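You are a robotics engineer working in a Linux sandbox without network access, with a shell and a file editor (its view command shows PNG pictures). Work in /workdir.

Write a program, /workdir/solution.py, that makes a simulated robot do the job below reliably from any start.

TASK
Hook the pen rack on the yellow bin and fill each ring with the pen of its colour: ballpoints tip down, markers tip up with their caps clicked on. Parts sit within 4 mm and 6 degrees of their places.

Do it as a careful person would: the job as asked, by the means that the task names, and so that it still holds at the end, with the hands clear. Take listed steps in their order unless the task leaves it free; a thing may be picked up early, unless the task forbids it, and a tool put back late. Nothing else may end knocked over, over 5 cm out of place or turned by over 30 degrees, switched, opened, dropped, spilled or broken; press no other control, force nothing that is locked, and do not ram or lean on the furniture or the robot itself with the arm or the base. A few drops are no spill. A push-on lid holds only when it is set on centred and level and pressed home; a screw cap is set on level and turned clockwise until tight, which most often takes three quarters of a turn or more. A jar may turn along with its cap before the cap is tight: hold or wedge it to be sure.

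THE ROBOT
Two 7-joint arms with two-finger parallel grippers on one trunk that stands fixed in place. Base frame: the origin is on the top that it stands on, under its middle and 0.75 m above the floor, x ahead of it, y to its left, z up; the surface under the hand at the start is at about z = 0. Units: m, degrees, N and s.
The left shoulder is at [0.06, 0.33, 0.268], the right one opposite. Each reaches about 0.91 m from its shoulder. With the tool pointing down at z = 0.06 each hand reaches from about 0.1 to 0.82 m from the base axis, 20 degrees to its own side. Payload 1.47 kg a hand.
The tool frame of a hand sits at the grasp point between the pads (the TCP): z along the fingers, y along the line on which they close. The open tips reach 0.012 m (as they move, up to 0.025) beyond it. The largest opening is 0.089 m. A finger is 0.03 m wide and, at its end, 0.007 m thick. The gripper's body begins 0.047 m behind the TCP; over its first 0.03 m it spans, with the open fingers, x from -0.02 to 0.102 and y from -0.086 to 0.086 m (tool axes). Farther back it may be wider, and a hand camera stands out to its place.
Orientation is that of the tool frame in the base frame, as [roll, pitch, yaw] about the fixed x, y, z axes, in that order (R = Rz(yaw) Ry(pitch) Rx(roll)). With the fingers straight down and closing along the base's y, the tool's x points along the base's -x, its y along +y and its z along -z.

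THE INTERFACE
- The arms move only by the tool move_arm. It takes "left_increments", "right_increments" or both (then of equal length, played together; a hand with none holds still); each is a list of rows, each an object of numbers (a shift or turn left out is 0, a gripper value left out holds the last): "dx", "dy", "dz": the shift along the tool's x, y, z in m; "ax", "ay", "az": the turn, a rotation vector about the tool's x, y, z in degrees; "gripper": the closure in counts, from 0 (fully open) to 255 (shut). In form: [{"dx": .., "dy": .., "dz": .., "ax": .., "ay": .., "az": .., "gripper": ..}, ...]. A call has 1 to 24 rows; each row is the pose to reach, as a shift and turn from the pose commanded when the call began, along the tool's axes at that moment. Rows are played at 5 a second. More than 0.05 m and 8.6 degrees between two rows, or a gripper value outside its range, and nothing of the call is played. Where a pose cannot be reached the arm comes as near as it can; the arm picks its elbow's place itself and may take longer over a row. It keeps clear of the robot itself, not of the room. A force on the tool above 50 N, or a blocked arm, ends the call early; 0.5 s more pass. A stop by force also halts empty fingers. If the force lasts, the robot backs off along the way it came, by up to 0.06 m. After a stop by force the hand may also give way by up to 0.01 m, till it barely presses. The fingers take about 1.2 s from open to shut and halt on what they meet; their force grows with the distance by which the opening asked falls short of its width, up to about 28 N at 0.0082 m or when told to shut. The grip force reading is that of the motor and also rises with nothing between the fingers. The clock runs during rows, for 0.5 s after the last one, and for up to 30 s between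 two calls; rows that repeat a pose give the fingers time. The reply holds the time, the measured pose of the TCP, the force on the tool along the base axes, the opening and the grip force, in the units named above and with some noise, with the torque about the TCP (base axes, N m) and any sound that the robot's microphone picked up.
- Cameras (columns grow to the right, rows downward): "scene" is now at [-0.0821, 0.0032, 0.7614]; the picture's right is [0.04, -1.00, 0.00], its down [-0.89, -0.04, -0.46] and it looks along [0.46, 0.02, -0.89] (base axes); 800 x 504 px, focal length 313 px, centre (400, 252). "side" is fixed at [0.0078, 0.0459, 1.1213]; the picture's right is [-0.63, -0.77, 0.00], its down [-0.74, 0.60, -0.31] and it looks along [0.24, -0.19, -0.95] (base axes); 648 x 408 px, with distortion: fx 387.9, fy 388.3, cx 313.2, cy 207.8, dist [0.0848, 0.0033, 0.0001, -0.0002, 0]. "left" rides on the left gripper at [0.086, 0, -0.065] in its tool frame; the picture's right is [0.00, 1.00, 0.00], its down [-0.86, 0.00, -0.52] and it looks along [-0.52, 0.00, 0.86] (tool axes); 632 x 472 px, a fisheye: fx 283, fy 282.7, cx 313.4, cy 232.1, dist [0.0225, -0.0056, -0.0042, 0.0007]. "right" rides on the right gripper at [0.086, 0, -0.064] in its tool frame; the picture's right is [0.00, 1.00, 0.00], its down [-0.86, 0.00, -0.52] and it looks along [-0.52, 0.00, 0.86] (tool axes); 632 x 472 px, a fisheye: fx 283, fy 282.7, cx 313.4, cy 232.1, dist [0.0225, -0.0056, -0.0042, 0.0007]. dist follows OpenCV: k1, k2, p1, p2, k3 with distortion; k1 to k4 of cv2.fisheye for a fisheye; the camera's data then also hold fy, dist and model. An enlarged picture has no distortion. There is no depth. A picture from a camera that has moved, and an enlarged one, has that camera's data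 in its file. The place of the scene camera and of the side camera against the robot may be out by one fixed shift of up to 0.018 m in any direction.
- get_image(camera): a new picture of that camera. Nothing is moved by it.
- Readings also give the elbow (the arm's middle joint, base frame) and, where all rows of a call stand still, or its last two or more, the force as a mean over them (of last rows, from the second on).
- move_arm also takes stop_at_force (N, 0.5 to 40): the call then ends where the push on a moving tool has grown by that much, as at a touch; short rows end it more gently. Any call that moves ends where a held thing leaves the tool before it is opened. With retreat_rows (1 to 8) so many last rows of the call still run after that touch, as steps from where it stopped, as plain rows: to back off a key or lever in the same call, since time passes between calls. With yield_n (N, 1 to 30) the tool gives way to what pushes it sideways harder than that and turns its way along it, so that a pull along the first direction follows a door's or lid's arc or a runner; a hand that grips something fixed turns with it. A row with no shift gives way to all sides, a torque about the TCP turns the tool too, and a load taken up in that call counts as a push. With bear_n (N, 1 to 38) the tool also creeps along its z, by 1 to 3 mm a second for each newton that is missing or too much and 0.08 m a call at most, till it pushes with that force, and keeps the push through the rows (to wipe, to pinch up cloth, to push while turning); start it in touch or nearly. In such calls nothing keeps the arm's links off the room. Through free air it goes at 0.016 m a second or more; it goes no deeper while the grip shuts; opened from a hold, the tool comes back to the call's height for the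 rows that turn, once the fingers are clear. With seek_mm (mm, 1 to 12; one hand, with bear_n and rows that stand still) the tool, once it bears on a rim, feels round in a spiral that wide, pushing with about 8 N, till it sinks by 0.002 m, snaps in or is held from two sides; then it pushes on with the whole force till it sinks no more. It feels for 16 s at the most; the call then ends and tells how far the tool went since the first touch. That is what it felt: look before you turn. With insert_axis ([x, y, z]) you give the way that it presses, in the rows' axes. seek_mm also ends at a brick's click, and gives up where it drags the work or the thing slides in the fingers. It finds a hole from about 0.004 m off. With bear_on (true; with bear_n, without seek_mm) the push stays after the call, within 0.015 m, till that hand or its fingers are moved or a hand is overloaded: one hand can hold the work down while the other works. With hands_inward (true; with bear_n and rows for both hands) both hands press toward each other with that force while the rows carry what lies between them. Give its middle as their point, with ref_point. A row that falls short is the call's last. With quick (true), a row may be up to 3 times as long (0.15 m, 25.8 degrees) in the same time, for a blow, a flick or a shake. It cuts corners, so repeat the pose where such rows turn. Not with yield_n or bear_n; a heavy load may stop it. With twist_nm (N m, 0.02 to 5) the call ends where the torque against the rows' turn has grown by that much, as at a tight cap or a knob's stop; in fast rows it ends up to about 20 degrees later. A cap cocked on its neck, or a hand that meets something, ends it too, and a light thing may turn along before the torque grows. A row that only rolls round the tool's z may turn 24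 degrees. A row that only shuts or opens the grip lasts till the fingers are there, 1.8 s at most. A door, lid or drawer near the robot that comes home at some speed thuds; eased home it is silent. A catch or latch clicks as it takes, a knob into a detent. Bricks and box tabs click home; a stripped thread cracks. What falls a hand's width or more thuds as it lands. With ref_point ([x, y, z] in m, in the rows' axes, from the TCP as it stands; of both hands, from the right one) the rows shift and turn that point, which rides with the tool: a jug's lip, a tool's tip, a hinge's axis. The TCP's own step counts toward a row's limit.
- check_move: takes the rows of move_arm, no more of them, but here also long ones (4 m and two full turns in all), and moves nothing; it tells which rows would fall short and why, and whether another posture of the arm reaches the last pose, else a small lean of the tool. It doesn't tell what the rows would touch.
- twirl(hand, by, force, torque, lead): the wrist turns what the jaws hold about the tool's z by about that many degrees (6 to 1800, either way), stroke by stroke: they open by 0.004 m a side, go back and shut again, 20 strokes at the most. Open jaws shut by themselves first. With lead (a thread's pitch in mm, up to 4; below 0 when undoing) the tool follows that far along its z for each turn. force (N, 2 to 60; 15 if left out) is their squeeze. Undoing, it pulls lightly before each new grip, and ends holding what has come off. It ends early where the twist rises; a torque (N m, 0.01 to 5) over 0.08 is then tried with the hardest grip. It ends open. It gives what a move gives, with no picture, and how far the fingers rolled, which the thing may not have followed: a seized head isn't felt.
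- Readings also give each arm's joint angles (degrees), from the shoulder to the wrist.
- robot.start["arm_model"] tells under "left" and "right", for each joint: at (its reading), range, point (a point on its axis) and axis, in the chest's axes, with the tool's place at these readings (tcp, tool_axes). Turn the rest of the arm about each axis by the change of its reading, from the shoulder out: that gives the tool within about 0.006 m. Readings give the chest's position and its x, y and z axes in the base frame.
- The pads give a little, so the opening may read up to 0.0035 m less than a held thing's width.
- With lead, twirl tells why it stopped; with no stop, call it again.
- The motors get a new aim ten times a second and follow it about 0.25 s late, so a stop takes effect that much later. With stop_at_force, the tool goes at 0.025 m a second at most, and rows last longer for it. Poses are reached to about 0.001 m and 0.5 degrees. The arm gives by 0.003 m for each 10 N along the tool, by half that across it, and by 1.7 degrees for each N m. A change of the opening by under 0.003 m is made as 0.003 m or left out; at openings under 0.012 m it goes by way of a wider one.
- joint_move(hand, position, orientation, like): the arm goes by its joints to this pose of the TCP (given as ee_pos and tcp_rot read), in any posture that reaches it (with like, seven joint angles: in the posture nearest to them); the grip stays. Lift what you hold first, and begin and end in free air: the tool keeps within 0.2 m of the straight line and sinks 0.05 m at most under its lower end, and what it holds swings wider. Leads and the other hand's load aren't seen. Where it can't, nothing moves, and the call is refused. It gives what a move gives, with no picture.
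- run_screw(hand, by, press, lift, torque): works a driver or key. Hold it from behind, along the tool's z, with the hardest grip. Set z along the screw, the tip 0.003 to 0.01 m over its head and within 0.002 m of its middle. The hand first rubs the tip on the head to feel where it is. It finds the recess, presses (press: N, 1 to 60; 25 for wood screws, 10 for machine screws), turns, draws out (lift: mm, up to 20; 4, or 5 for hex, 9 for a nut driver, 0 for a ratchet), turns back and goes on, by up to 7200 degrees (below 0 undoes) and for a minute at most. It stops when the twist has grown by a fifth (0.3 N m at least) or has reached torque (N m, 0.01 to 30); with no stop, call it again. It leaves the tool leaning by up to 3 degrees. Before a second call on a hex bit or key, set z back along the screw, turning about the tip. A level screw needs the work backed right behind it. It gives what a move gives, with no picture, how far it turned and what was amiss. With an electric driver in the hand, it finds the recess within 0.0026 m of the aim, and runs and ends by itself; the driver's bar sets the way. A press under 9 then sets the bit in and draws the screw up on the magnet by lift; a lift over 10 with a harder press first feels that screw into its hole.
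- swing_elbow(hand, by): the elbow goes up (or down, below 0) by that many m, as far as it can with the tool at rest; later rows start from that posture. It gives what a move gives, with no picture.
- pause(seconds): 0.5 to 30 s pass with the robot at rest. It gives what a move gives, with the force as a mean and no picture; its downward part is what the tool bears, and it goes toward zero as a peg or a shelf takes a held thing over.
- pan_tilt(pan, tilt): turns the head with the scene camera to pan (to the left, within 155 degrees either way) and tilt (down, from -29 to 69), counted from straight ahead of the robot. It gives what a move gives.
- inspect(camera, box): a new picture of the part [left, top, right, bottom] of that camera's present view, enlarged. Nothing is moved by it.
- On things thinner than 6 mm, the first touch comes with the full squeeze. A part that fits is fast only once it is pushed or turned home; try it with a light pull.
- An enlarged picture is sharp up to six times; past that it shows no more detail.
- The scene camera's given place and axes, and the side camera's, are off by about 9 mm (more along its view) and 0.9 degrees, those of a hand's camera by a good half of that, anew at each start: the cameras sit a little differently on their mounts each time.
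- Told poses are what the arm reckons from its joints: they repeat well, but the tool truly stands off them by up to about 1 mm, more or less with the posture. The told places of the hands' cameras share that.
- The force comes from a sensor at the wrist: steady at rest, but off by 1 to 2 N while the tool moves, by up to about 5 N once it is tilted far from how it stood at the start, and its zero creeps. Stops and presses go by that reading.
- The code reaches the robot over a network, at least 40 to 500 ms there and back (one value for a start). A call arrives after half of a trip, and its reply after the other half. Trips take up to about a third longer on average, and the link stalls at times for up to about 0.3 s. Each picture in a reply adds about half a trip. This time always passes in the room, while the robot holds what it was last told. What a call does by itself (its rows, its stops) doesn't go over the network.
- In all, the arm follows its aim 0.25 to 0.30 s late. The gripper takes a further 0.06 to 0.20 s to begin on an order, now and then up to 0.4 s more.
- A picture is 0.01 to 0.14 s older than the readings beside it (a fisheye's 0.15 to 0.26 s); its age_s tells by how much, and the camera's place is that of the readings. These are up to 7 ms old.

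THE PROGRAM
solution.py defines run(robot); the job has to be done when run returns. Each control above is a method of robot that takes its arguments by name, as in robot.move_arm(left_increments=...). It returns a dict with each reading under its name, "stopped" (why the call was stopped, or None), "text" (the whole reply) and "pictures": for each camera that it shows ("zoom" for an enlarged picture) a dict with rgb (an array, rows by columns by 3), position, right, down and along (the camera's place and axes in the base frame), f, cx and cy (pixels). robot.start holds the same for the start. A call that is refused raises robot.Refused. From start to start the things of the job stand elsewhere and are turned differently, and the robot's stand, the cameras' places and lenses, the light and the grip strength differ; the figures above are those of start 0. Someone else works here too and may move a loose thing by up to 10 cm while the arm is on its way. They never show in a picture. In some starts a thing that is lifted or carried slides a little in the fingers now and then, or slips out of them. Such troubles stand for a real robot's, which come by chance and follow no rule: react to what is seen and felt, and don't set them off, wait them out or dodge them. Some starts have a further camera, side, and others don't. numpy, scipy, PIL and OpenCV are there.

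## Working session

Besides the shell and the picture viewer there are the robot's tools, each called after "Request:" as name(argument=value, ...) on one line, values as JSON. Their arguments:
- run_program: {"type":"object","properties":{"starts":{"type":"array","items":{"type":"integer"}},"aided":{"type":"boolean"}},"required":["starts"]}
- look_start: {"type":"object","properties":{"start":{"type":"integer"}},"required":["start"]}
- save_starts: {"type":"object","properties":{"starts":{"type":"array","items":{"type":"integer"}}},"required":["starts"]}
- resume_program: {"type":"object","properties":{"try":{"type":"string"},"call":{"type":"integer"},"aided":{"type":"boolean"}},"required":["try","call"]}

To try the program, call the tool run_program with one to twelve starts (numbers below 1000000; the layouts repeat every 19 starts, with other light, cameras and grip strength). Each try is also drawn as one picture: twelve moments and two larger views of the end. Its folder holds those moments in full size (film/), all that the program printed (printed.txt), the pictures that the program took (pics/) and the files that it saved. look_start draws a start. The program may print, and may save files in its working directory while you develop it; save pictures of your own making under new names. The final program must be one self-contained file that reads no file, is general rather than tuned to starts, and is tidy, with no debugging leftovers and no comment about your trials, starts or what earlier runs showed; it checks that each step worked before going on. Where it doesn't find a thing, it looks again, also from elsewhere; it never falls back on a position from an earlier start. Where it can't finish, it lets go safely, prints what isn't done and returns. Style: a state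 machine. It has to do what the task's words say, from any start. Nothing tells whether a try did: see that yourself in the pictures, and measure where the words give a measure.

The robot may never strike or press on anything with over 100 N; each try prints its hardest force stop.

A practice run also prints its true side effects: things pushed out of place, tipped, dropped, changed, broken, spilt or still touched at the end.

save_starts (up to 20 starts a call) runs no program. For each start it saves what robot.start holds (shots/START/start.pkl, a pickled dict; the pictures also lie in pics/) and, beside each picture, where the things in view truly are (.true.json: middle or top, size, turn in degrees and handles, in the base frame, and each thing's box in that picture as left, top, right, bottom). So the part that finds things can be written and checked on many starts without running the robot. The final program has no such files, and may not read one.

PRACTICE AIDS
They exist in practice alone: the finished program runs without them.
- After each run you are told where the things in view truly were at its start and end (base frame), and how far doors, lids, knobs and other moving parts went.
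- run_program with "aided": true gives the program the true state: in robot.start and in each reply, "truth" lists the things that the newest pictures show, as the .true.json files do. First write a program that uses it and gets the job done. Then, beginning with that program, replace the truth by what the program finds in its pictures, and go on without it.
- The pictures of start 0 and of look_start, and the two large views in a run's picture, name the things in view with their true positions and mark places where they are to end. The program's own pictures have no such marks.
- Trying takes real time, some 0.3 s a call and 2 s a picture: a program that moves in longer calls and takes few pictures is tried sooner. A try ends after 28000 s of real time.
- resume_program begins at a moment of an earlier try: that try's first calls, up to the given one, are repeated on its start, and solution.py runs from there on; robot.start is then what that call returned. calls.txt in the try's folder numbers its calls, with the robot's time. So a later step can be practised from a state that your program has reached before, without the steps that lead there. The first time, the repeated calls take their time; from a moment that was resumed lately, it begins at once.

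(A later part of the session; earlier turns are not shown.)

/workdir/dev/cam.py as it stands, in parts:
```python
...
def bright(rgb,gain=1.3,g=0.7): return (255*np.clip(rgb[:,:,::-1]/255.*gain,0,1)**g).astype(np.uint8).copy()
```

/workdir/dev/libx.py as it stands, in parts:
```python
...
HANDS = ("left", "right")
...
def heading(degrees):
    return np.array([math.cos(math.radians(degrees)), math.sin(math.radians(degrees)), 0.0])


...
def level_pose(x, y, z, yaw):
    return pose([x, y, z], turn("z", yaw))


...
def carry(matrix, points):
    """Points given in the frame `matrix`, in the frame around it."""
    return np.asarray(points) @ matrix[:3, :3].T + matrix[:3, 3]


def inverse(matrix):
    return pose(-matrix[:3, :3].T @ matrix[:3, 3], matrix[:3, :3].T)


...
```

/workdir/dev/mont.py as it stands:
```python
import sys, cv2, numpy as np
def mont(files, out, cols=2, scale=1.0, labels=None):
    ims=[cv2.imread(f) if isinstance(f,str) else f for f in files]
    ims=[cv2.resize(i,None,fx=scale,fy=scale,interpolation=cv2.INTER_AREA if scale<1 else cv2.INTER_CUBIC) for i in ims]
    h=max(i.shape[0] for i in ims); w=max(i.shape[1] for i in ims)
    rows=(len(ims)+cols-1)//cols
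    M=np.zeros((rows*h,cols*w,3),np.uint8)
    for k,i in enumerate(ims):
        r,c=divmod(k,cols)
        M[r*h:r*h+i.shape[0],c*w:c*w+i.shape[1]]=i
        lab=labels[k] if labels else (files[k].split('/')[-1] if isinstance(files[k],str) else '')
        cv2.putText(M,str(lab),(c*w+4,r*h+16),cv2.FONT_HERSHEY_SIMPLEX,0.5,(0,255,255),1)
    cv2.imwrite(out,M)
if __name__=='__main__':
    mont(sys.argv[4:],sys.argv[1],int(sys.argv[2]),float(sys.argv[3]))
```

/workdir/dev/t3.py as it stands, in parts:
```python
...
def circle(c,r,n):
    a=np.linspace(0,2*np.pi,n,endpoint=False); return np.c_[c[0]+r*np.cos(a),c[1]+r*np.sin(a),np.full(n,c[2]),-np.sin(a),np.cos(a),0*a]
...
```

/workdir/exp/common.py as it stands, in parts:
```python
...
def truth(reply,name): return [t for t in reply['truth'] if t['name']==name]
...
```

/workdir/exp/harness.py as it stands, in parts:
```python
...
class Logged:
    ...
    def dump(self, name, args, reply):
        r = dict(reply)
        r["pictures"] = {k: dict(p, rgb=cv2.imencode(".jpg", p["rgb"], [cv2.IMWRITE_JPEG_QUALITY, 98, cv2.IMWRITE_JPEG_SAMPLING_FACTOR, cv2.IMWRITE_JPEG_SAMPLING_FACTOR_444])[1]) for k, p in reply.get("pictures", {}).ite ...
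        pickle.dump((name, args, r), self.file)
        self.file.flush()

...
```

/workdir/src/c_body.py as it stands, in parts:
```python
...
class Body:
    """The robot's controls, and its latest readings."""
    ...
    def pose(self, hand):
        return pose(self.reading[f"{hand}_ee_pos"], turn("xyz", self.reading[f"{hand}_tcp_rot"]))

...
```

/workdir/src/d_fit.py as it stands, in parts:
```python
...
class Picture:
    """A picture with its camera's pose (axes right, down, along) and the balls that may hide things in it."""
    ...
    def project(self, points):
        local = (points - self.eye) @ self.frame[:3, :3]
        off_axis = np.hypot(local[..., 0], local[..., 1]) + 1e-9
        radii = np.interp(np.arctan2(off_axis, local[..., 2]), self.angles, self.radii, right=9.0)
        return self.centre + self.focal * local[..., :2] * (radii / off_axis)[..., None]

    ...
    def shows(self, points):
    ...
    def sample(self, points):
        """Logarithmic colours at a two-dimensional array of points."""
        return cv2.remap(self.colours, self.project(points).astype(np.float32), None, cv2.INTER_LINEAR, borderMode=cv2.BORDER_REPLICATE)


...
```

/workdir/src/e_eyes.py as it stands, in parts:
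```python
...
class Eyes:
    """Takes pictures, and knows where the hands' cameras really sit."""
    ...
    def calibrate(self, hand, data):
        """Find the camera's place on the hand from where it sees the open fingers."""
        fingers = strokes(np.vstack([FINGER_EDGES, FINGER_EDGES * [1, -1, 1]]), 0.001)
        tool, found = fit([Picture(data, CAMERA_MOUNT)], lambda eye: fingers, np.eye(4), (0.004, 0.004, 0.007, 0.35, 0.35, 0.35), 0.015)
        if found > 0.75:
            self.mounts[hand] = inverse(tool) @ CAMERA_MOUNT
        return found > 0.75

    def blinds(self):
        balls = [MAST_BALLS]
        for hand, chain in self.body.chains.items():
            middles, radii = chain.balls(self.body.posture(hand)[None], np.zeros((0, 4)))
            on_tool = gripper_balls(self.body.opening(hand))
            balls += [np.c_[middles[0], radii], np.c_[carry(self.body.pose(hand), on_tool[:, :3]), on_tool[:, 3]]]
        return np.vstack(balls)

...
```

Request:
run_program(starts=[5,17,100,102], aided=true)

```text
start 5: the program ran to its end; ended at 29 s after 23 calls; force stops 0; side effects: none; picture: runs/013_start5/film.png
truly, at the start (base frame, m): pen rack middle [0.518, 0.539, 0.038], turned -84.0 degrees; permanent marker middle [0.246, 0.502, 0.009], turned 16.0 degrees; chart marker middle [0.189, 0.199, 0.008], turned 170.0 degrees; chart marker middle [0.206, 0.089, 0.008], turned 179.0 degrees; chart marker middle [0.108, 0.651, 0.009], turned -104.0 degrees; ballpoint pen middle [0.281, 0.69, 0.005], turned 154.0 degrees; ballpoint pen middle [0.211, 0.339, 0.005], turned -176.0 degrees; ballpoint pen middle [0.437, 0.697, 0.005], turned -101.0 degrees; ballpoint pen middle [0.253, 0.309, 0.005], turned -7.0 degrees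; marker cap middle [0.361, 0.154, 0.021], turned -79.0 degrees; marker cap middle [0.422, 0.095, 0.021], turned 140.0 degrees; marker cap middle [0.095, 0.599, 0.009], turned -104.0 degrees; mains module middle [0.41, 0.02, 0.023], turned -90.0 degrees; jack carrier middle [0.41, -0.05, 0.023], turned -90.0 degrees; jack carrier middle [0.33, 0.02, 0.023], turned -90.0 degrees; video module middle [0.41, -0.12, 0.023], turned -90.0 degrees
truly, at the end (base frame, m): pen rack middle [0.518, 0.539, 0.038], turned -84.0 degrees; permanent marker middle [0.246, 0.502, 0.009], turned 16.0 degrees; chart marker middle [0.189, 0.199, 0.008], turned 170.0 degrees; chart marker middle [0.206, 0.089, 0.008], turned 179.0 degrees; chart marker middle [0.108, 0.651, 0.009], turned -104.0 degrees; ballpoint pen middle [0.281, 0.69, 0.005], turned 154.0 degrees; ballpoint pen middle [0.211, 0.339, 0.005], turned -176.0 degrees; ballpoint pen middle [0.437, 0.697, 0.005], turned -101.0 degrees; ballpoint pen middle [0.253, 0.309, 0.005], turned -7.0 degrees; marker cap middle [0.361, 0.154, 0.021], turned -79.0 degrees; marker cap middle [0.422, 0.095, 0.021], turned 140.0 degrees
truly, parts that move: blue pen button slides from 0 (shut) to 5 (open) mm: -0 at the start, -0 to -0 on the way, -0 at the end; white pen button slides from 0 (shut) to 5 (open) mm: -0 at the start, -0 to -0 on the way, -0 at the end; cable box lid turns from 0 (shut) to 105 (open) degrees: -0 at the start, -0 to -0 on the way, -0 at the end; clear pen button slides from 0 (shut) to 5 (open) mm: -0 at the start, -0 to -0 on the way, -0 at the end
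cal True
cal True
swing right [-1. -1.  2.  0. -1. -0.  1.] 3.2
swing right [-2.  1.  1.  0.  1.  0. -1.] 6.2
left [(np.float64(1.26), 0), (np.float64(1.51), 1)]
swing left [-1.  0.  1. -0.  0.  0. -0.] 8.2
swing left [-1.  0.  1. -0.  0.  0. -0.] 10.3
swing left [-2. -0.  1.  0.  1. -1. -1.] 12.2
swing left [ 1.  0. -0. -0. -0.  0.  1.] 24.1
swing left [ 2. -0. -1. -0. -1.  0.  1.] 26.1
swing left [ 2. -1. -2. -0. -1.  0.  1.] 28.8
28.8

start 17: the program ran to its end; ended at 27 s after 20 calls; force stops 0; side effects: none; picture: runs/013_start17/film.png
truly, at the start (base frame, m): pen rack middle [0.449, -0.038, 0.038], turned 145.0 degrees; permanent marker middle [0.314, -0.256, 0.009], turned 60.0 degrees; chart marker middle [0.512, -0.519, 0.008], turned -124.0 degrees; chart marker middle [0.585, -0.558, 0.008], turned -137.0 degrees; chart marker middle [0.121, -0.232, 0.009], turned -45.0 degrees; ballpoint pen middle [0.226, -0.097, 0.005], turned -134.0 degrees; ballpoint pen middle [0.402, -0.422, 0.005], turned -129.0 degrees; ballpoint pen middle [0.315, -0.025, 0.005], turned -36.0 degrees; ballpoint pen middle [0.452, -0.382, 0.005], turned 43.0 degrees; marker cap middle [0.731, -0.387, 0.021], turned 139.0 degrees; marker cap middle [0.71, -0.347, 0.021], turned 90.0 degrees; white pen button middle [0.347, -0.379, 0.005], slid to -0.0 (shut 0.0, open 0.005); blue pen button middle [0.275, -0.082, 0.005], slid to -0.0 (shut 0.0, open 0.005); marker cap middle [0.361, -0.284, 0.01], turned 60.0 degrees; red pen button middle [0.175, -0.049, 0.005], slid to -0.0 (shut 0.0, open 0.005); parts bin middle [0.542, -0.286, 0.055], turned -44.0 degrees
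truly, at the end (base frame, m): pen rack middle [0.449, -0.038, 0.038], turned 145.0 degrees; permanent marker middle [0.314, -0.256, 0.009], turned 60.0 degrees; chart marker middle [0.512, -0.519, 0.008], turned -124.0 degrees; chart marker middle [0.585, -0.558, 0.008], turned -137.0 degrees; chart marker middle [0.121, -0.232, 0.009], turned -45.0 degrees; ballpoint pen middle [0.226, -0.097, 0.005], turned -134.0 degrees; ballpoint pen middle [0.402, -0.422, 0.005], turned -129.0 degrees; ballpoint pen middle [0.315, -0.025, 0.005], turned -36.0 degrees; ballpoint pen middle [0.452, -0.382, 0.005], turned 43.0 degrees; marker cap middle [0.731, -0.387, 0.021], turned 139.0 degrees; marker cap middle [0.71, -0.347, 0.021], turned 90.0 degrees; pen pot middle [0.035, 0.502, 0.049], turned -45.0 degrees; eraser middle [-0.276, 0.417, 0.006], turned 35.0 degrees
truly, parts that move: white pen button slides from 0 (shut) to 5 (open) mm: -0 at the start, -0 to -0 on the way, -0 at the end; blue pen button slides from 0 (shut) to 5 (open) mm: -0 at the start, -0 to -0 on the way, -0 at the end; red pen button slides from 0 (shut) to 5 (open) mm: -0 at the start, -0 to -0 on the way, -0 at the end; cable box lid turns from 0 (shut) to 105 (open) degrees: -0 at the start, -0 to -0 on the way, -0 at the end
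cal True
cal True
swing left [ 0.  0.  0. -0. -0.  0.  0.] 3.0
swing left [ 3. -1. -2.  0. -1.  0.  1.] 5.8
right [(np.float64(0.22), 1), (np.float64(0.37), 0)]
swing right [-7. -0.  7.  0.  0. -0. -0.] 11.6
swing right [ 2. -0. -1. -0. -1.  0.  1.] 24.0
swing right [ 3. -1. -2. -0. -1.  0.  1.] 26.7
26.7

start 100: the program ran to its end; ended at 28 s after 23 calls; force stops 0; side effects: none; picture: runs/013_start100/film.png
truly, at the start (base frame, m): pen rack middle [0.518, 0.539, 0.038], turned -84.0 degrees; permanent marker middle [0.246, 0.502, 0.009], turned 16.0 degrees; chart marker middle [0.189, 0.199, 0.008], turned 170.0 degrees; chart marker middle [0.206, 0.089, 0.008], turned 179.0 degrees; chart marker middle [0.108, 0.651, 0.009], turned -104.0 degrees; ballpoint pen middle [0.281, 0.69, 0.005], turned 154.0 degrees; ballpoint pen middle [0.211, 0.339, 0.005], turned -176.0 degrees; ballpoint pen middle [0.437, 0.697, 0.005], turned -101.0 degrees; ballpoint pen middle [0.253, 0.309, 0.005], turned -7.0 degrees; marker cap middle [0.361, 0.154, 0.021], turned -79.0 degrees; marker cap middle [0.422, 0.095, 0.021], turned 140.0 degrees; mains module middle [0.41, 0.02, 0.023], turned -90.0 degrees; jack carrier middle [0.33, 0.02, 0.023], turned -90.0 degrees; jack carrier middle [0.41, -0.05, 0.023], turned -90.0 degrees; fuse module middle [0.33, -0.05, 0.023], turned -90.0 degrees; blank module middle [0.25, 0.02, 0.023], turned -90.0 degrees
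truly, at the end (base frame, m): pen rack middle [0.518, 0.539, 0.038], turned -84.0 degrees; permanent marker middle [0.246, 0.502, 0.009], turned 16.0 degrees; chart marker middle [0.189, 0.199, 0.008], turned 170.0 degrees; chart marker middle [0.206, 0.089, 0.008], turned 179.0 degrees; chart marker middle [0.108, 0.651, 0.009], turned -104.0 degrees; ballpoint pen middle [0.281, 0.69, 0.005], turned 154.0 degrees; ballpoint pen middle [0.211, 0.339, 0.005], turned -176.0 degrees; ballpoint pen middle [0.437, 0.697, 0.005], turned -101.0 degrees; ballpoint pen middle [0.253, 0.309, 0.005], turned -7.0 degrees; marker cap middle [0.361, 0.154, 0.021], turned -79.0 degrees; marker cap middle [0.422, 0.095, 0.021], turned 140.0 degrees
truly, parts that move: blue pen button slides from 0 (shut) to 5 (open) mm: -0 at the start, -0 to -0 on the way, -0 at the end; white pen button slides from 0 (shut) to 5 (open) mm: -0 at the start, -0 to -0 on the way, -0 at the end; cable box lid turns from 0 (shut) to 105 (open) degrees: -0 at the start, -0 to -0 on the way, -0 at the end; clear pen button slides from 0 (shut) to 5 (open) mm: -0 at the start, -0 to -0 on the way, -0 at the end
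cal True
cal True
swing right [-5. -1.  6. -0. -1.  0.  1.] 3.1
swing right [-2.  1.  2. -0.  1.  0. -1.] 6.2
left [(np.float64(1.09), 0), (np.float64(1.44), 1)]
swing left [ 0. -0. -0.  0.  0. -0.  0.] 8.4
swing left [-0.  0.  0. -0.  0.  0. -0.] 10.4
swing left [-3.  1.  2.  0.  1. -1. -1.] 12.3
swing left [ 0.  0.  0. -0. -0.  0.  0.] 24.4
swing left [-0. -0.  0. -0.  0. -0. -0.] 26.0
swing left [ 0.  0. -0. -0. -0.  0.  0.] 27.7
27.7

start 102: the program ran to its end; ended at 25 s after 21 calls; force stops 0; side effects: none; picture: runs/013_start102/film.png
truly, at the start (base frame, m): pen rack middle [0.489, 0.131, 0.038], turned -97.0 degrees; permanent marker middle [0.247, 0.105, 0.009], turned 16.0 degrees; chart marker middle [0.176, -0.222, 0.008], turned -180.0 degrees; chart marker middle [0.2, -0.274, 0.008], turned 176.0 degrees; chart marker middle [0.081, 0.206, 0.009], turned -134.0 degrees; ballpoint pen middle [0.301, 0.296, 0.005], turned -166.0 degrees; ballpoint pen middle [0.194, -0.058, 0.005], turned 175.0 degrees; ballpoint pen middle [0.465, 0.29, 0.005], turned -47.0 degrees; ballpoint pen middle [0.264, -0.092, 0.005], turned 7.0 degrees; marker cap middle [0.507, -0.342, 0.021], turned 93.0 degrees; marker cap middle [0.392, -0.254, 0.021], turned -145.0 degrees; parts bin middle [0.381, -0.086, 0.055], turned -89.0 degrees; marker cap middle [0.261, 0.053, 0.01], turned 16.0 degrees; clear pen button middle [0.274, -0.162, 0.005], slid to -0.0 (shut 0.0, open 0.005); jack carrier middle [0.33, -0.38, 0.023], turned -90.0 degrees; white pen button middle [0.2, 0.012, 0.005], slid to -0.0 (shut 0.0, open 0.005)
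truly, at the end (base frame, m): pen rack middle [0.489, 0.131, 0.038], turned -97.0 degrees; permanent marker middle [0.247, 0.105, 0.009], turned 16.0 degrees; chart marker middle [0.176, -0.222, 0.008], turned -180.0 degrees; chart marker middle [0.2, -0.274, 0.008], turned 176.0 degrees; chart marker middle [0.081, 0.206, 0.009], turned -134.0 degrees; ballpoint pen middle [0.301, 0.296, 0.005], turned -166.0 degrees; ballpoint pen middle [0.194, -0.058, 0.005], turned 175.0 degrees; ballpoint pen middle [0.465, 0.29, 0.005], turned -47.0 degrees; ballpoint pen middle [0.264, -0.092, 0.005], turned 7.0 degrees; marker cap middle [0.507, -0.342, 0.021], turned 93.0 degrees; marker cap middle [0.392, -0.254, 0.021], turned -145.0 degrees
truly, parts that move: clear pen button slides from 0 (shut) to 5 (open) mm: -0 at the start, -0 to -0 on the way, -0 at the end; white pen button slides from 0 (shut) to 5 (open) mm: -0 at the start, -0 to -0 on the way, -0 at the end; cable box lid turns from 0 (shut) to 105 (open) degrees: -0 at the start, -0 to -0 on the way, -0 at the end
cal True
cal True
swing left [ 1. -0. -1.  0. -0.  0.  0.] 3.1
swing left [ 2. -0. -2. -0. -0.  0.  0.] 6.0
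right [(np.float64(0.09), 1), (np.float64(0.28), 0)]
swing right [ 6.  0. -6. -0. -0.  0.  0.] 8.5
swing right [ 1. -0. -1.  0. -0.  0.  1.] 20.8
swing right [-0. -0. -0. -0.  0.  0. -0.] 22.9
swing right [-1.  0.  1. -0.  0.  0. -0.] 24.9
24.9
```

```bash
cd /workdir; ls runs; ls -la --time-style=full-iso runs/*/printed.txt | tail -4
```

```text
002_start1
003_start18
004_start1
005_start1
006_start1
007_start1
008_start1
009_start1
010_start1
013_start100
013_start102
013_start17
013_start5
-rw-r--r-- 1 agent agent  442 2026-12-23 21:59:31.190319109 +0000 runs/013_start100/printed.txt
-rw-r--r-- 1 agent agent  353 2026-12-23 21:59:24.850319379 +0000 runs/013_start102/printed.txt
-rw-r--r-- 1 agent agent  307 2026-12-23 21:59:31.266319105 +0000 runs/013_start17/printed.txt
-rw-r--r-- 1 agent agent  442 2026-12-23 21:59:36.362318888 +0000 runs/013_start5/printed.txt
```

```bash
cd /workdir; cat > dev/logs.py <<'E'
import pickle,cv2,numpy as np,glob
def load(run):
    run=run if '/' in run else 'runs/'+run
    out=[]; f=open(run+'/log.pkl','rb')
    while True:
        try: n,a,r=pickle.load(f)
        except EOFError: return out
        for p in r.get('pictures',{}).values(): p['rgb']=cv2.imdecode(p['rgb'],cv2.IMREAD_COLOR)
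        out.append((n,a,r))
E
python - <<'E'
import sys; sys.path.insert(0,'dev')
from logs import *; from cam import bright; from mont import mont
ims=[]
for run in('013_start5','013_start17'):
    L=load(run); pics=[(n,a,p) for n,a,r in L[1:] for p in r.get('pictures',{}).values()]
    print([(n,a.get('box'),p['rgb'].shape,p['f']) for n,a,p in pics])
    ims+=[bright(p['rgb'],1.1,0.85) for n,a,p in (pics[4],pics[1])]
mont(ims,'dev/m.png',2,0.95)
E
```

```text
[('get_image', None, (472, 632, 3), 283.0), ('get_image', None, (472, 632, 3), 283.0), ('get_image', None, (472, 632, 3), 283.0), ('get_image', None, (472, 632, 3), 283.0), ('get_image', None, (504, 800, 3), 309.1), ('inspect', [376, 169, 618, 393], (504, 800, 3), 695.4), ('inspect', [217, 169, 458, 394], (504, 800, 3), 692.3)]
[('get_image', None, (472, 632, 3), 283.0), ('get_image', None, (472, 632, 3), 283.0), ('get_image', None, (472, 632, 3), 283.0), ('get_image', None, (472, 632, 3), 283.0), ('get_image', None, (504, 800, 3), 304.9), ('inspect', [355, 143, 568, 319], (504, 800, 3), 873.1), ('inspect', [228, 129, 427, 293], (504, 800, 3), 937.0)]
```

View /workdir/dev/m.png

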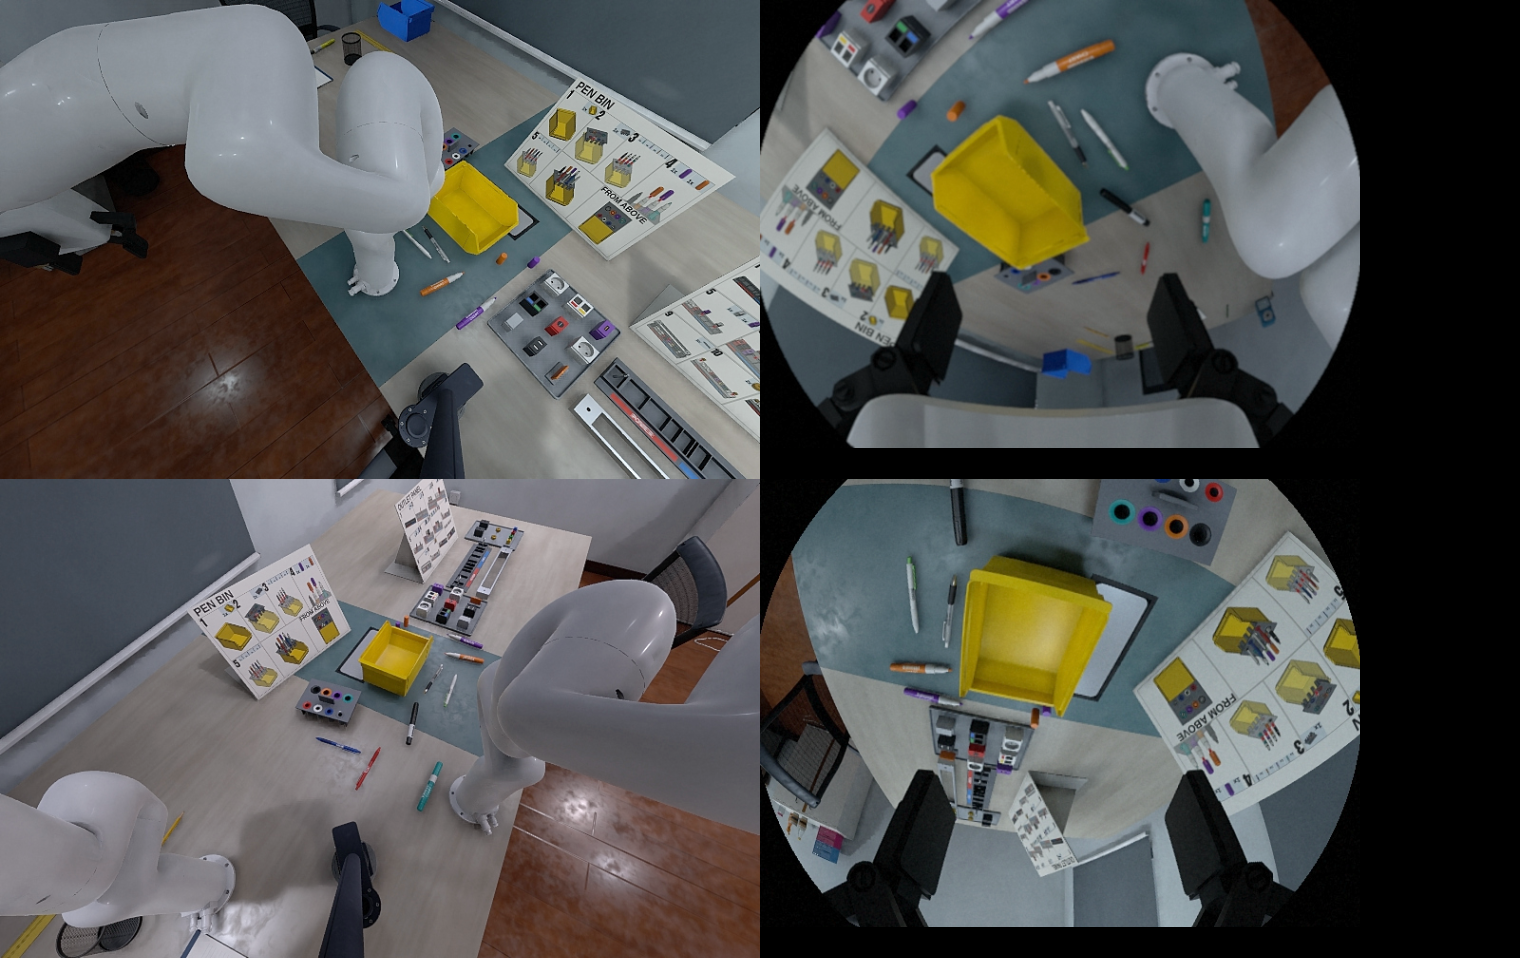

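```bash
cd /workdir; cat > dev/mktruth.py <<'E'
import json,glob,os,pickle,numpy as np,sys
sys.path.insert(0,'dev'); from logs import load
T={}
def hd(a): return np.array([np.cos(np.radians(a)),np.sin(np.radians(a))])
for lay in range(19):
    lists=[json.load(open(f))['things'] for k in os.listdir('shots') if int(k)%19==lay for f in glob.glob(f'shots/{k}/pics/*.true.json')]
    seen={}
    for l in lists:
        for t in l: seen[(t['name'],tuple(t['centre']))]=t
    b=[t for t in seen.values() if t['name']=='parts bin']
    if not b: b=[dict(centre=[0.381,0.334,0.055],yaw=-89)]; print('no bin',lay)
    b=b[0]; c=np.array(b['centre'][:2]); D={'bin':(*c,b['yaw'])}
    def uv(t): d=np.array(t['centre'][:2])-c; return d@hd(b['yaw']),d@hd(b['yaw']+90)
    def put(n,t,yaw,back): D[n]=(*(np.array(t['centre'][:2])-back*hd(yaw)),(yaw+180)%360-180)
    get=lambda n:[t for t in seen.values() if t['name']==n]
    for t in get('pen rack'): put('rack',t,t['yaw'],-0.01)
    for t in get('permanent marker'): put('black',t,t['yaw']-90,0.068)
    m=sorted(get('chart marker'),key=lambda t:uv(t)[0])
    for t in m:
        if uv(t)[0]<-0.1: put('teal',t,t['yaw'],0.068)
    for n,t in zip(('orange','purple'),[t for t in m if uv(t)[0]>-0.1]): put(n,t,t['yaw']+180,0.068)
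    bp=get('ballpoint pen')
    for ns,l in((('red','blue'),[t for t in bp if uv(t)[0]<-0.2]),(('white','clear'),[t for t in bp if uv(t)[0]>=-0.2])):
        for n,t in zip(ns,sorted(l,key=lambda t:uv(t)[1])): put(n,t,t['yaw']-90,0.065)
    for l in lists:
        caps=[t for t in l if t['name']=='marker cap' and t['tilt']<10]
        if len(caps)==2: put('orange cap',caps[0],0,0); put('purple cap',caps[1],0,0)
    T[lay]=D; print(lay,len(D),np.round(D['bin'],3),sorted({'rack','black','teal','orange','purple','red','blue','white','clear','orange cap'}-set(D)))
pickle.dump(T,open('dev/truth.pkl','wb'))
E
python dev/mktruth.py
cat > dev/lib.py <<'E'
import sys,pickle,os; sys.path.insert(0,'dev')
exec(''.join(open(f).read() for f in sorted(__import__('glob').glob('src/*.py'))))
from cam import bright
from mont import mont
from logs import load
def trace(*a): pass
TRUTH=pickle.load(open('dev/truth.pkl','rb'))
class Fake:
    def __init__(s,start): s.start=start
def start_pictures(k,cams=('scene','left','right')):
    s=pickle.load(open(f'shots/{k}/start.pkl','rb')); b=Body(Fake(s)); E=Eyes(b); out=[]
    for c in cams:
        if c in HANDS: E.calibrate(c,s['pictures'][c])
        out.append(Picture(s['pictures'][c],b.pose(c)@E.mounts[c] if c in HANDS else None,E.blinds())); out[-1].cam=c; out[-1].k=k
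    return out
def run_pictures(run):
    L=load(run); b=Body(Fake(L[0][2])); E=Eyes(b); out=[]
    for h in HANDS: E.calibrate(h,L[0][2]['pictures'][h])
    for i,(n,a,r) in enumerate(L):
        if 'left_ee_pos' in r: b.reading=r
        if n in('get_image','inspect'):
            c=a['camera']; p=Picture(list(r['pictures'].values())[0],b.pose(c)@E.mounts[c] if c in HANDS else None,E.blinds())
            p.cam=c; p.k=int(run.split('start')[-1]); p.call=i; p.truth=r.get('truth'); p.reading=b.reading; p.tool=b.pose(c) if c in HANDS else None; out.append(p)
    return out
def crop(p,F,xr,yr,res=0.0007,gain=1.3):
    x=np.arange(*xr,res); y=np.arange(*yr,res)[::-1]; X=np.stack(np.broadcast_arrays(x[None],y[:,None],0.),-1)
    return bright(np.exp(p.sample(carry(F,X)))-15,gain,0.8)
E
cat > dev/t4.py <<'E'
import sys; sys.path.insert(0,'dev')
from lib import *
pics=[p for r in('013_start5','013_start17','013_start100','013_start102') for p in run_pictures(r)]
pics+=[p for k in(0,3,7,110,121,133) for p in start_pictures(k)]
ims=[]
for n in('black','teal','orange','purple','red','blue','white','clear'):
    row=[]
    for p in pics:
        if n not in TRUTH[p.k%19]: continue
        x,y,a=TRUTH[p.k%19][n]; F=level_pose(x,y,0.006,a)
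        if p.shows(carry(F,[(0,0,0),(.07,0,0),(.14,0,0)])).all(): row.append(crop(p,F,(-0.02,0.16),(-0.03,0.03),0.00085))
    row=row[::max(1,len(row)//14)][:14]; row+=[row[0]*0]*(14-len(row)); ims+=row
mont(ims,'dev/m.png',7,1,['']*len(ims))
E
python dev/t4.py
```

```text
0 12 [  0.331  -0.136 -89.   ] []
1 12 [ 3.81e-01 -8.60e-02 -8.90e+01] []
2 12 [ 3.81e-01 -8.60e-02 -8.90e+01] []
3 12 [ 3.81e-01 -8.60e-02 -8.90e+01] []
4 12 [ 3.81e-01 -8.60e-02 -8.90e+01] []
no bin 5
5 12 [  0.381   0.334 -89.   ] []
6 12 [ 3.81e-01 -8.60e-02 -8.90e+01] []
7 12 [ 3.81e-01 -8.60e-02 -8.90e+01] []
no bin 8
8 12 [  0.381   0.334 -89.   ] []
9 12 [ 3.81e-01 -3.60e-02 -8.90e+01] []
10 12 [  0.331  -0.136 -89.   ] []
11 12 [ 3.81e-01 -8.60e-02 -8.90e+01] []
12 12 [  0.381  -0.186 -89.   ] []
13 12 [ 3.81e-01 -8.60e-02 -8.90e+01] []
14 12 [ 3.81e-01 -8.60e-02 -8.90e+01] []
15 12 [  0.381  -0.186 -89.   ] []
16 12 [  0.381  -0.186 -89.   ] []
17 12 [  0.542  -0.286 -44.   ] []
18 12 [ 3.81e-01 -8.60e-02 -8.90e+01] []
```

View /workdir/dev/m.png

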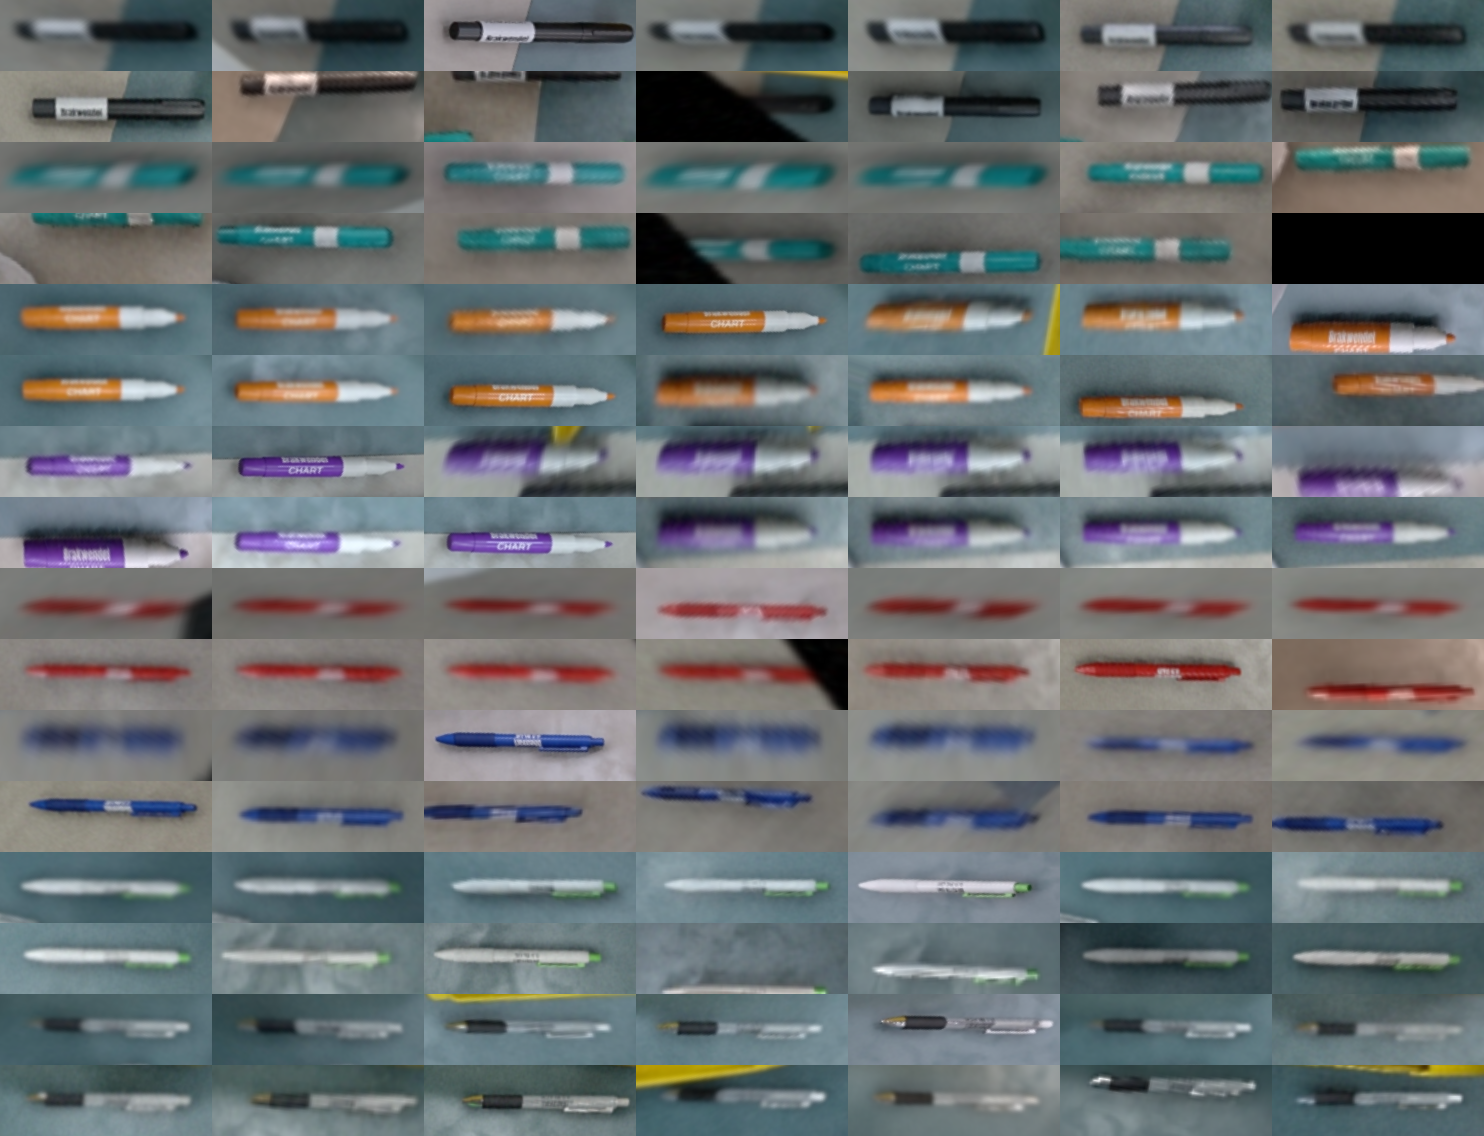

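```bash
cd /workdir; cat > dev/t5.py <<'E'
import sys; sys.path.insert(0,'dev')
from lib import *
pics=[p for r in('013_start5','013_start17','013_start100','013_start102') for p in run_pictures(r) if p.cam!='scene']
pics+=[p for k in sorted(map(int,os.listdir('shots'))) for p in start_pictures(k,HANDS)]
parts=[('black',0.009,'body',(0.07,0.135)),('black',0.009,'label',(0.025,0.055)),('black',0.009,'plug',(0.004,0.014)),('teal',0.009,'body',(0.005,0.028)),('teal',0.009,'cap',(0.11,0.138)),('teal',0.009,'band',(0.087,0.097)),('orange',0.009,'body',(0.005,0.028)),('orange',0.009,'text',(0.035,0.065)),('orange',0.009,'band',(0.087,0.11)),('purple',0.009,'body',(0.005,0.028)),('purple',0.009,'text',(0.035,0.065)),('purple',0.009,'band',(0.087,0.11)),
('red',0.005,'grip',(0.02,0.046)),('red',0.005,'barrel',(0.095,0.125)),('red',0.005,'text',(0.07,0.085)),('blue',0.005,'grip',(0.02,0.046)),('blue',0.005,'barrel',(0.095,0.125)),('blue',0.005,'text',(0.07,0.085)),('white',0.005,'grip',(0.02,0.06)),('white',0.005,'button',(0.133,0.136)),('clear',0.005,'grip',(0.02,0.046)),('clear',0.005,'barrel',(0.055,0.125))]
def desc(c):
    r,g,b=np.moveaxis(c,-1,0); x=r-(g+b)/2; y=(g-b)*0.866; return np.degrees(np.arctan2(y,x)),np.hypot(x,y),c.mean(-1)
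def rep(tag,V,B):
    h,s,l=desc(np.array(V)); h=(h-np.median(h)+180)%360-180+np.median(h); q=lambda v,d:np.round(np.percentile(v,[3,50,97]),d).tolist()
    print(f'{tag:16s}{len(V):4d} hue',q(h,0),'sat',q(s,2),'L',q(l,2),'contrast',q(l-np.array(B).mean(-1),2))
for n,z,tag,xr in parts:
    V=[];B=[]
    for p in pics:
        x,y,a=TRUTH[p.k%19][n]; F=level_pose(x,y,z,a); X=carry(F,np.linspace((xr[0],0,0),(xr[1],0,0),8))
        px=p.project(X)
        if not p.shows(X).all() or np.linalg.norm(X[0]-p.eye)>0.5 or np.linalg.norm(px-p.centre,axis=1).max()>290: continue
        V.append(np.median(p.sample(X[None])[0],0)); B.append(np.median(p.sample(np.vstack([X+0.02*F[:3,1],X-0.02*F[:3,1]])[None])[0],0))
    rep(n+' '+tag,V,B)
    if (n,tag) in(('red','grip'),('white','grip')): rep('  table',B,B)
for n in('orange cap','purple cap'):
    V=[];B=[]
    for p in pics:
        x,y,a=TRUTH[p.k%19][n]; X=np.array([[x,y,0.038]])
        if not p.shows(X).all() or np.linalg.norm(X[0]-p.eye)>0.42: continue
        V.append(p.sample(X[None])[0,0]); B.append(V[-1])
    rep(n,V,B)
for u,r,names in((-0.03,0.0125,'black orange purple teal'),(0.03,0.0094,'red white blue clear')):
  for v,n in zip(np.array([-1.5,-.5,.5,1.5])*0.035,names.split()):
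    V=[];B=[]
    for p in pics:
        x,y,a=TRUTH[p.k%19]['rack']; F=level_pose(x,y,0.046,a); X=carry(F,[(u,v,0)+r*heading(t) for t in range(0,360,45)])
        if not p.shows(X).all() or np.linalg.norm(X[0]-p.eye)>0.42: continue
        V.append(np.median(p.sample(X[None])[0],0)); B.append(np.median(p.sample(carry(F,[(0,0.05,0),(0,-0.05,0),(-0.056,0,0)])[None])[0],0))
    rep('ring '+n,V,B)
rep('plate',B,B)
V=[]
for p in pics:
    x,y,a=TRUTH[p.k%19]['bin']; X=carry(level_pose(x,y,0.08,a),[(0.0,0,0),(-0.05,0.04,0),(0.05,-0.04,0)])
    if p.shows(X).all(): V+=list(p.sample(X[None])[0])
rep('bin',V,V)
E
python dev/t5.py
```

```text
black body        56 hue [-196.0, -154.0, -60.0] sat [0.02, 0.07, 0.16] L [3.03, 3.68, 4.03] contrast [-1.01, -0.49, -0.27]
black label       42 hue [-189.0, -143.0, 36.0] sat [0.01, 0.05, 0.13] L [4.6, 4.82, 5.0] contrast [0.18, 0.42, 0.59]
black plug        42 hue [-179.0, -146.0, 7.0] sat [0.02, 0.1, 0.17] L [3.24, 3.63, 3.98] contrast [-1.1, -0.78, -0.57]
teal body         24 hue [-183.0, -179.0, -178.0] sat [0.71, 1.23, 1.4] L [3.8, 4.06, 4.28] contrast [-0.5, -0.33, -0.1]
teal cap          24 hue [-184.0, -180.0, -178.0] sat [0.83, 1.2, 1.44] L [3.85, 4.0, 4.41] contrast [-0.47, -0.3, -0.06]
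teal band         27 hue [-170.0, 2.0, 162.0] sat [0.01, 0.03, 0.12] L [4.53, 4.74, 4.94] contrast [0.17, 0.46, 0.68]
orange body       27 hue [32.0, 34.0, 37.0] sat [0.8, 1.05, 1.25] L [3.97, 4.42, 4.67] contrast [-0.1, 0.22, 0.36]
orange text       32 hue [27.0, 29.0, 33.0] sat [0.31, 0.53, 0.86] L [4.39, 4.69, 4.97] contrast [0.24, 0.41, 0.73]
orange band       57 hue [-322.0, -160.0, 7.0] sat [0.01, 0.05, 0.1] L [4.58, 4.98, 5.2] contrast [0.33, 0.73, 0.9]
purple body       25 hue [-200.0, -88.0, 44.0] sat [0.02, 0.6, 1.09] L [4.08, 4.31, 4.66] contrast [-0.15, 0.02, 0.3]
purple text       31 hue [-181.0, -96.0, 32.0] sat [0.07, 0.32, 0.75] L [4.09, 4.49, 4.84] contrast [-0.17, 0.12, 0.53]
purple band       61 hue [-309.0, -162.0, 35.0] sat [0.01, 0.05, 0.24] L [4.14, 4.9, 5.18] contrast [-0.02, 0.53, 0.83]
red grip          50 hue [-2.0, 2.0, 8.0] sat [0.56, 1.27, 1.42] L [3.37, 3.66, 4.05] contrast [-1.06, -0.73, -0.45]
  table           50 hue [24.0, 38.0, 80.0] sat [0.02, 0.09, 0.2] L [4.18, 4.43, 4.64] contrast [0.0, 0.0, 0.0]
red barrel        47 hue [-1.0, 2.0, 6.0] sat [0.72, 1.25, 1.49] L [3.55, 3.76, 4.23] contrast [-0.94, -0.68, -0.19]
red text          50 hue [-19.0, -4.0, 8.0] sat [0.13, 0.23, 0.45] L [3.95, 4.6, 4.88] contrast [-0.45, 0.15, 0.36]
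blue grip         39 hue [-138.0, -134.0, 2.0] sat [0.46, 0.72, 1.22] L [3.37, 3.64, 3.98] contrast [-1.03, -0.85, -0.47]
blue barrel       44 hue [-144.0, -141.0, -38.0] sat [0.69, 0.84, 1.24] L [3.68, 3.99, 4.35] contrast [-0.75, -0.49, -0.32]
blue text         45 hue [-140.0, -133.0, -21.0] sat [0.13, 0.25, 0.38] L [4.3, 4.51, 4.83] contrast [-0.15, 0.03, 0.21]
white grip        70 hue [-300.0, -164.0, 29.0] sat [0.01, 0.05, 0.12] L [4.52, 4.94, 5.16] contrast [0.14, 0.62, 0.83]
  table           70 hue [-181.0, -171.0, -163.0] sat [0.13, 0.24, 0.35] L [4.0, 4.33, 4.62] contrast [0.0, 0.0, 0.0]
white button      57 hue [97.0, 112.0, 143.0] sat [0.23, 0.43, 0.5] L [4.04, 4.45, 4.67] contrast [-0.23, 0.11, 0.53]
clear grip        96 hue [-306.0, -160.0, -66.0] sat [0.02, 0.09, 0.27] L [3.25, 3.53, 3.9] contrast [-0.89, -0.65, -0.47]
clear barrel      99 hue [-286.0, -170.0, -142.0] sat [0.02, 0.06, 0.15] L [4.35, 4.61, 4.82] contrast [0.06, 0.33, 0.54]
orange cap        42 hue [23.0, 33.0, 39.0] sat [0.53, 0.95, 1.42] L [4.23, 4.57, 4.8] contrast [0.0, 0.0, 0.0]
purple cap        43 hue [-97.0, -90.0, -81.0] sat [0.42, 0.6, 0.79] L [4.27, 4.54, 4.87] contrast [0.0, 0.0, 0.0]
ring black        45 hue [-168.0, -148.0, 18.0] sat [0.03, 0.1, 0.21] L [3.06, 3.52, 3.85] contrast [-1.13, -0.77, -0.48]
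ring orange       47 hue [28.0, 33.0, 38.0] sat [0.67, 0.98, 1.33] L [3.97, 4.22, 4.51] contrast [-0.2, -0.06, 0.06]
ring purple       45 hue [-100.0, -88.0, -81.0] sat [0.49, 0.6, 0.81] L [3.93, 4.22, 4.5] contrast [-0.26, -0.07, 0.09]
ring teal         39 hue [-181.0, -179.0, -176.0] sat [0.63, 0.92, 1.27] L [4.0, 4.19, 4.46] contrast [-0.29, -0.09, 0.01]
ring red          45 hue [-2.0, 1.0, 3.0] sat [0.63, 0.9, 1.4] L [3.67, 4.09, 4.3] contrast [-0.58, -0.24, 0.04]
ring white        42 hue [-279.0, -157.0, 24.0] sat [0.01, 0.03, 0.12] L [4.53, 4.82, 5.06] contrast [0.3, 0.53, 0.73]
ring blue         44 hue [-146.0, -142.0, -137.0] sat [0.52, 0.76, 1.09] L [3.72, 4.0, 4.32] contrast [-0.51, -0.28, -0.08]
ring clear        38 hue [-163.0, -145.0, -127.0] sat [0.05, 0.11, 0.17] L [4.03, 4.23, 4.46] contrast [-0.25, -0.06, 0.08]
plate             38 hue [-159.0, -146.0, -94.0] sat [0.05, 0.11, 0.16] L [4.11, 4.29, 4.48] contrast [0.0, 0.0, 0.0]
bin              390 hue [51.0, 55.0, 57.0] sat [0.95, 2.0, 2.32] L [3.92, 4.18, 4.78] contrast [0.0, 0.0, 0.0]
```

```bash
cd /workdir; cat > dev/t6.py <<'E'
import sys; sys.path.insert(0,'dev')
from lib import *
pics=[p for r in('013_start5','013_start17','013_start102') for p in run_pictures(r)]
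ims=[]
for p in [pics[i] for i in (2,3,8,14,16,17)]:
    x,y,a=TRUTH[p.k%19]['bin']; F=level_pose(x,y,0.11,a)
    im=crop(p,F,(-0.15,0.15),(-0.11,0.11),0.0006,1.25)
    def px(u,v): return int((u+0.15)/0.0006),int((0.11-v)/0.0006)
    for u in np.arange(-0.119,0.12,0.017):
        for v in(-0.081,0.081): cv2.circle(im,px(u,v),1,(0,0,255),-1)
    for v in np.arange(-0.081,0.082,0.018): cv2.circle(im,px(-0.119,v),1,(0,0,255),-1); cv2.circle(im,px(0.119,v),1,(0,0,255),-1)
    ims.append(im); print(np.round(carry(inverse(F),p.eye),3))
mont(ims,'dev/m.png',3,1,['']*6)
E
python dev/t6.py
```

```text
[ 0.146 -0.316  0.282]
[ 0.087 -0.397  0.282]
[-0.228 -0.015  0.267]
[-0.206 -0.184  0.277]
[-0.013 -0.232  0.277]
[ 0.085 -0.256  0.277]
```

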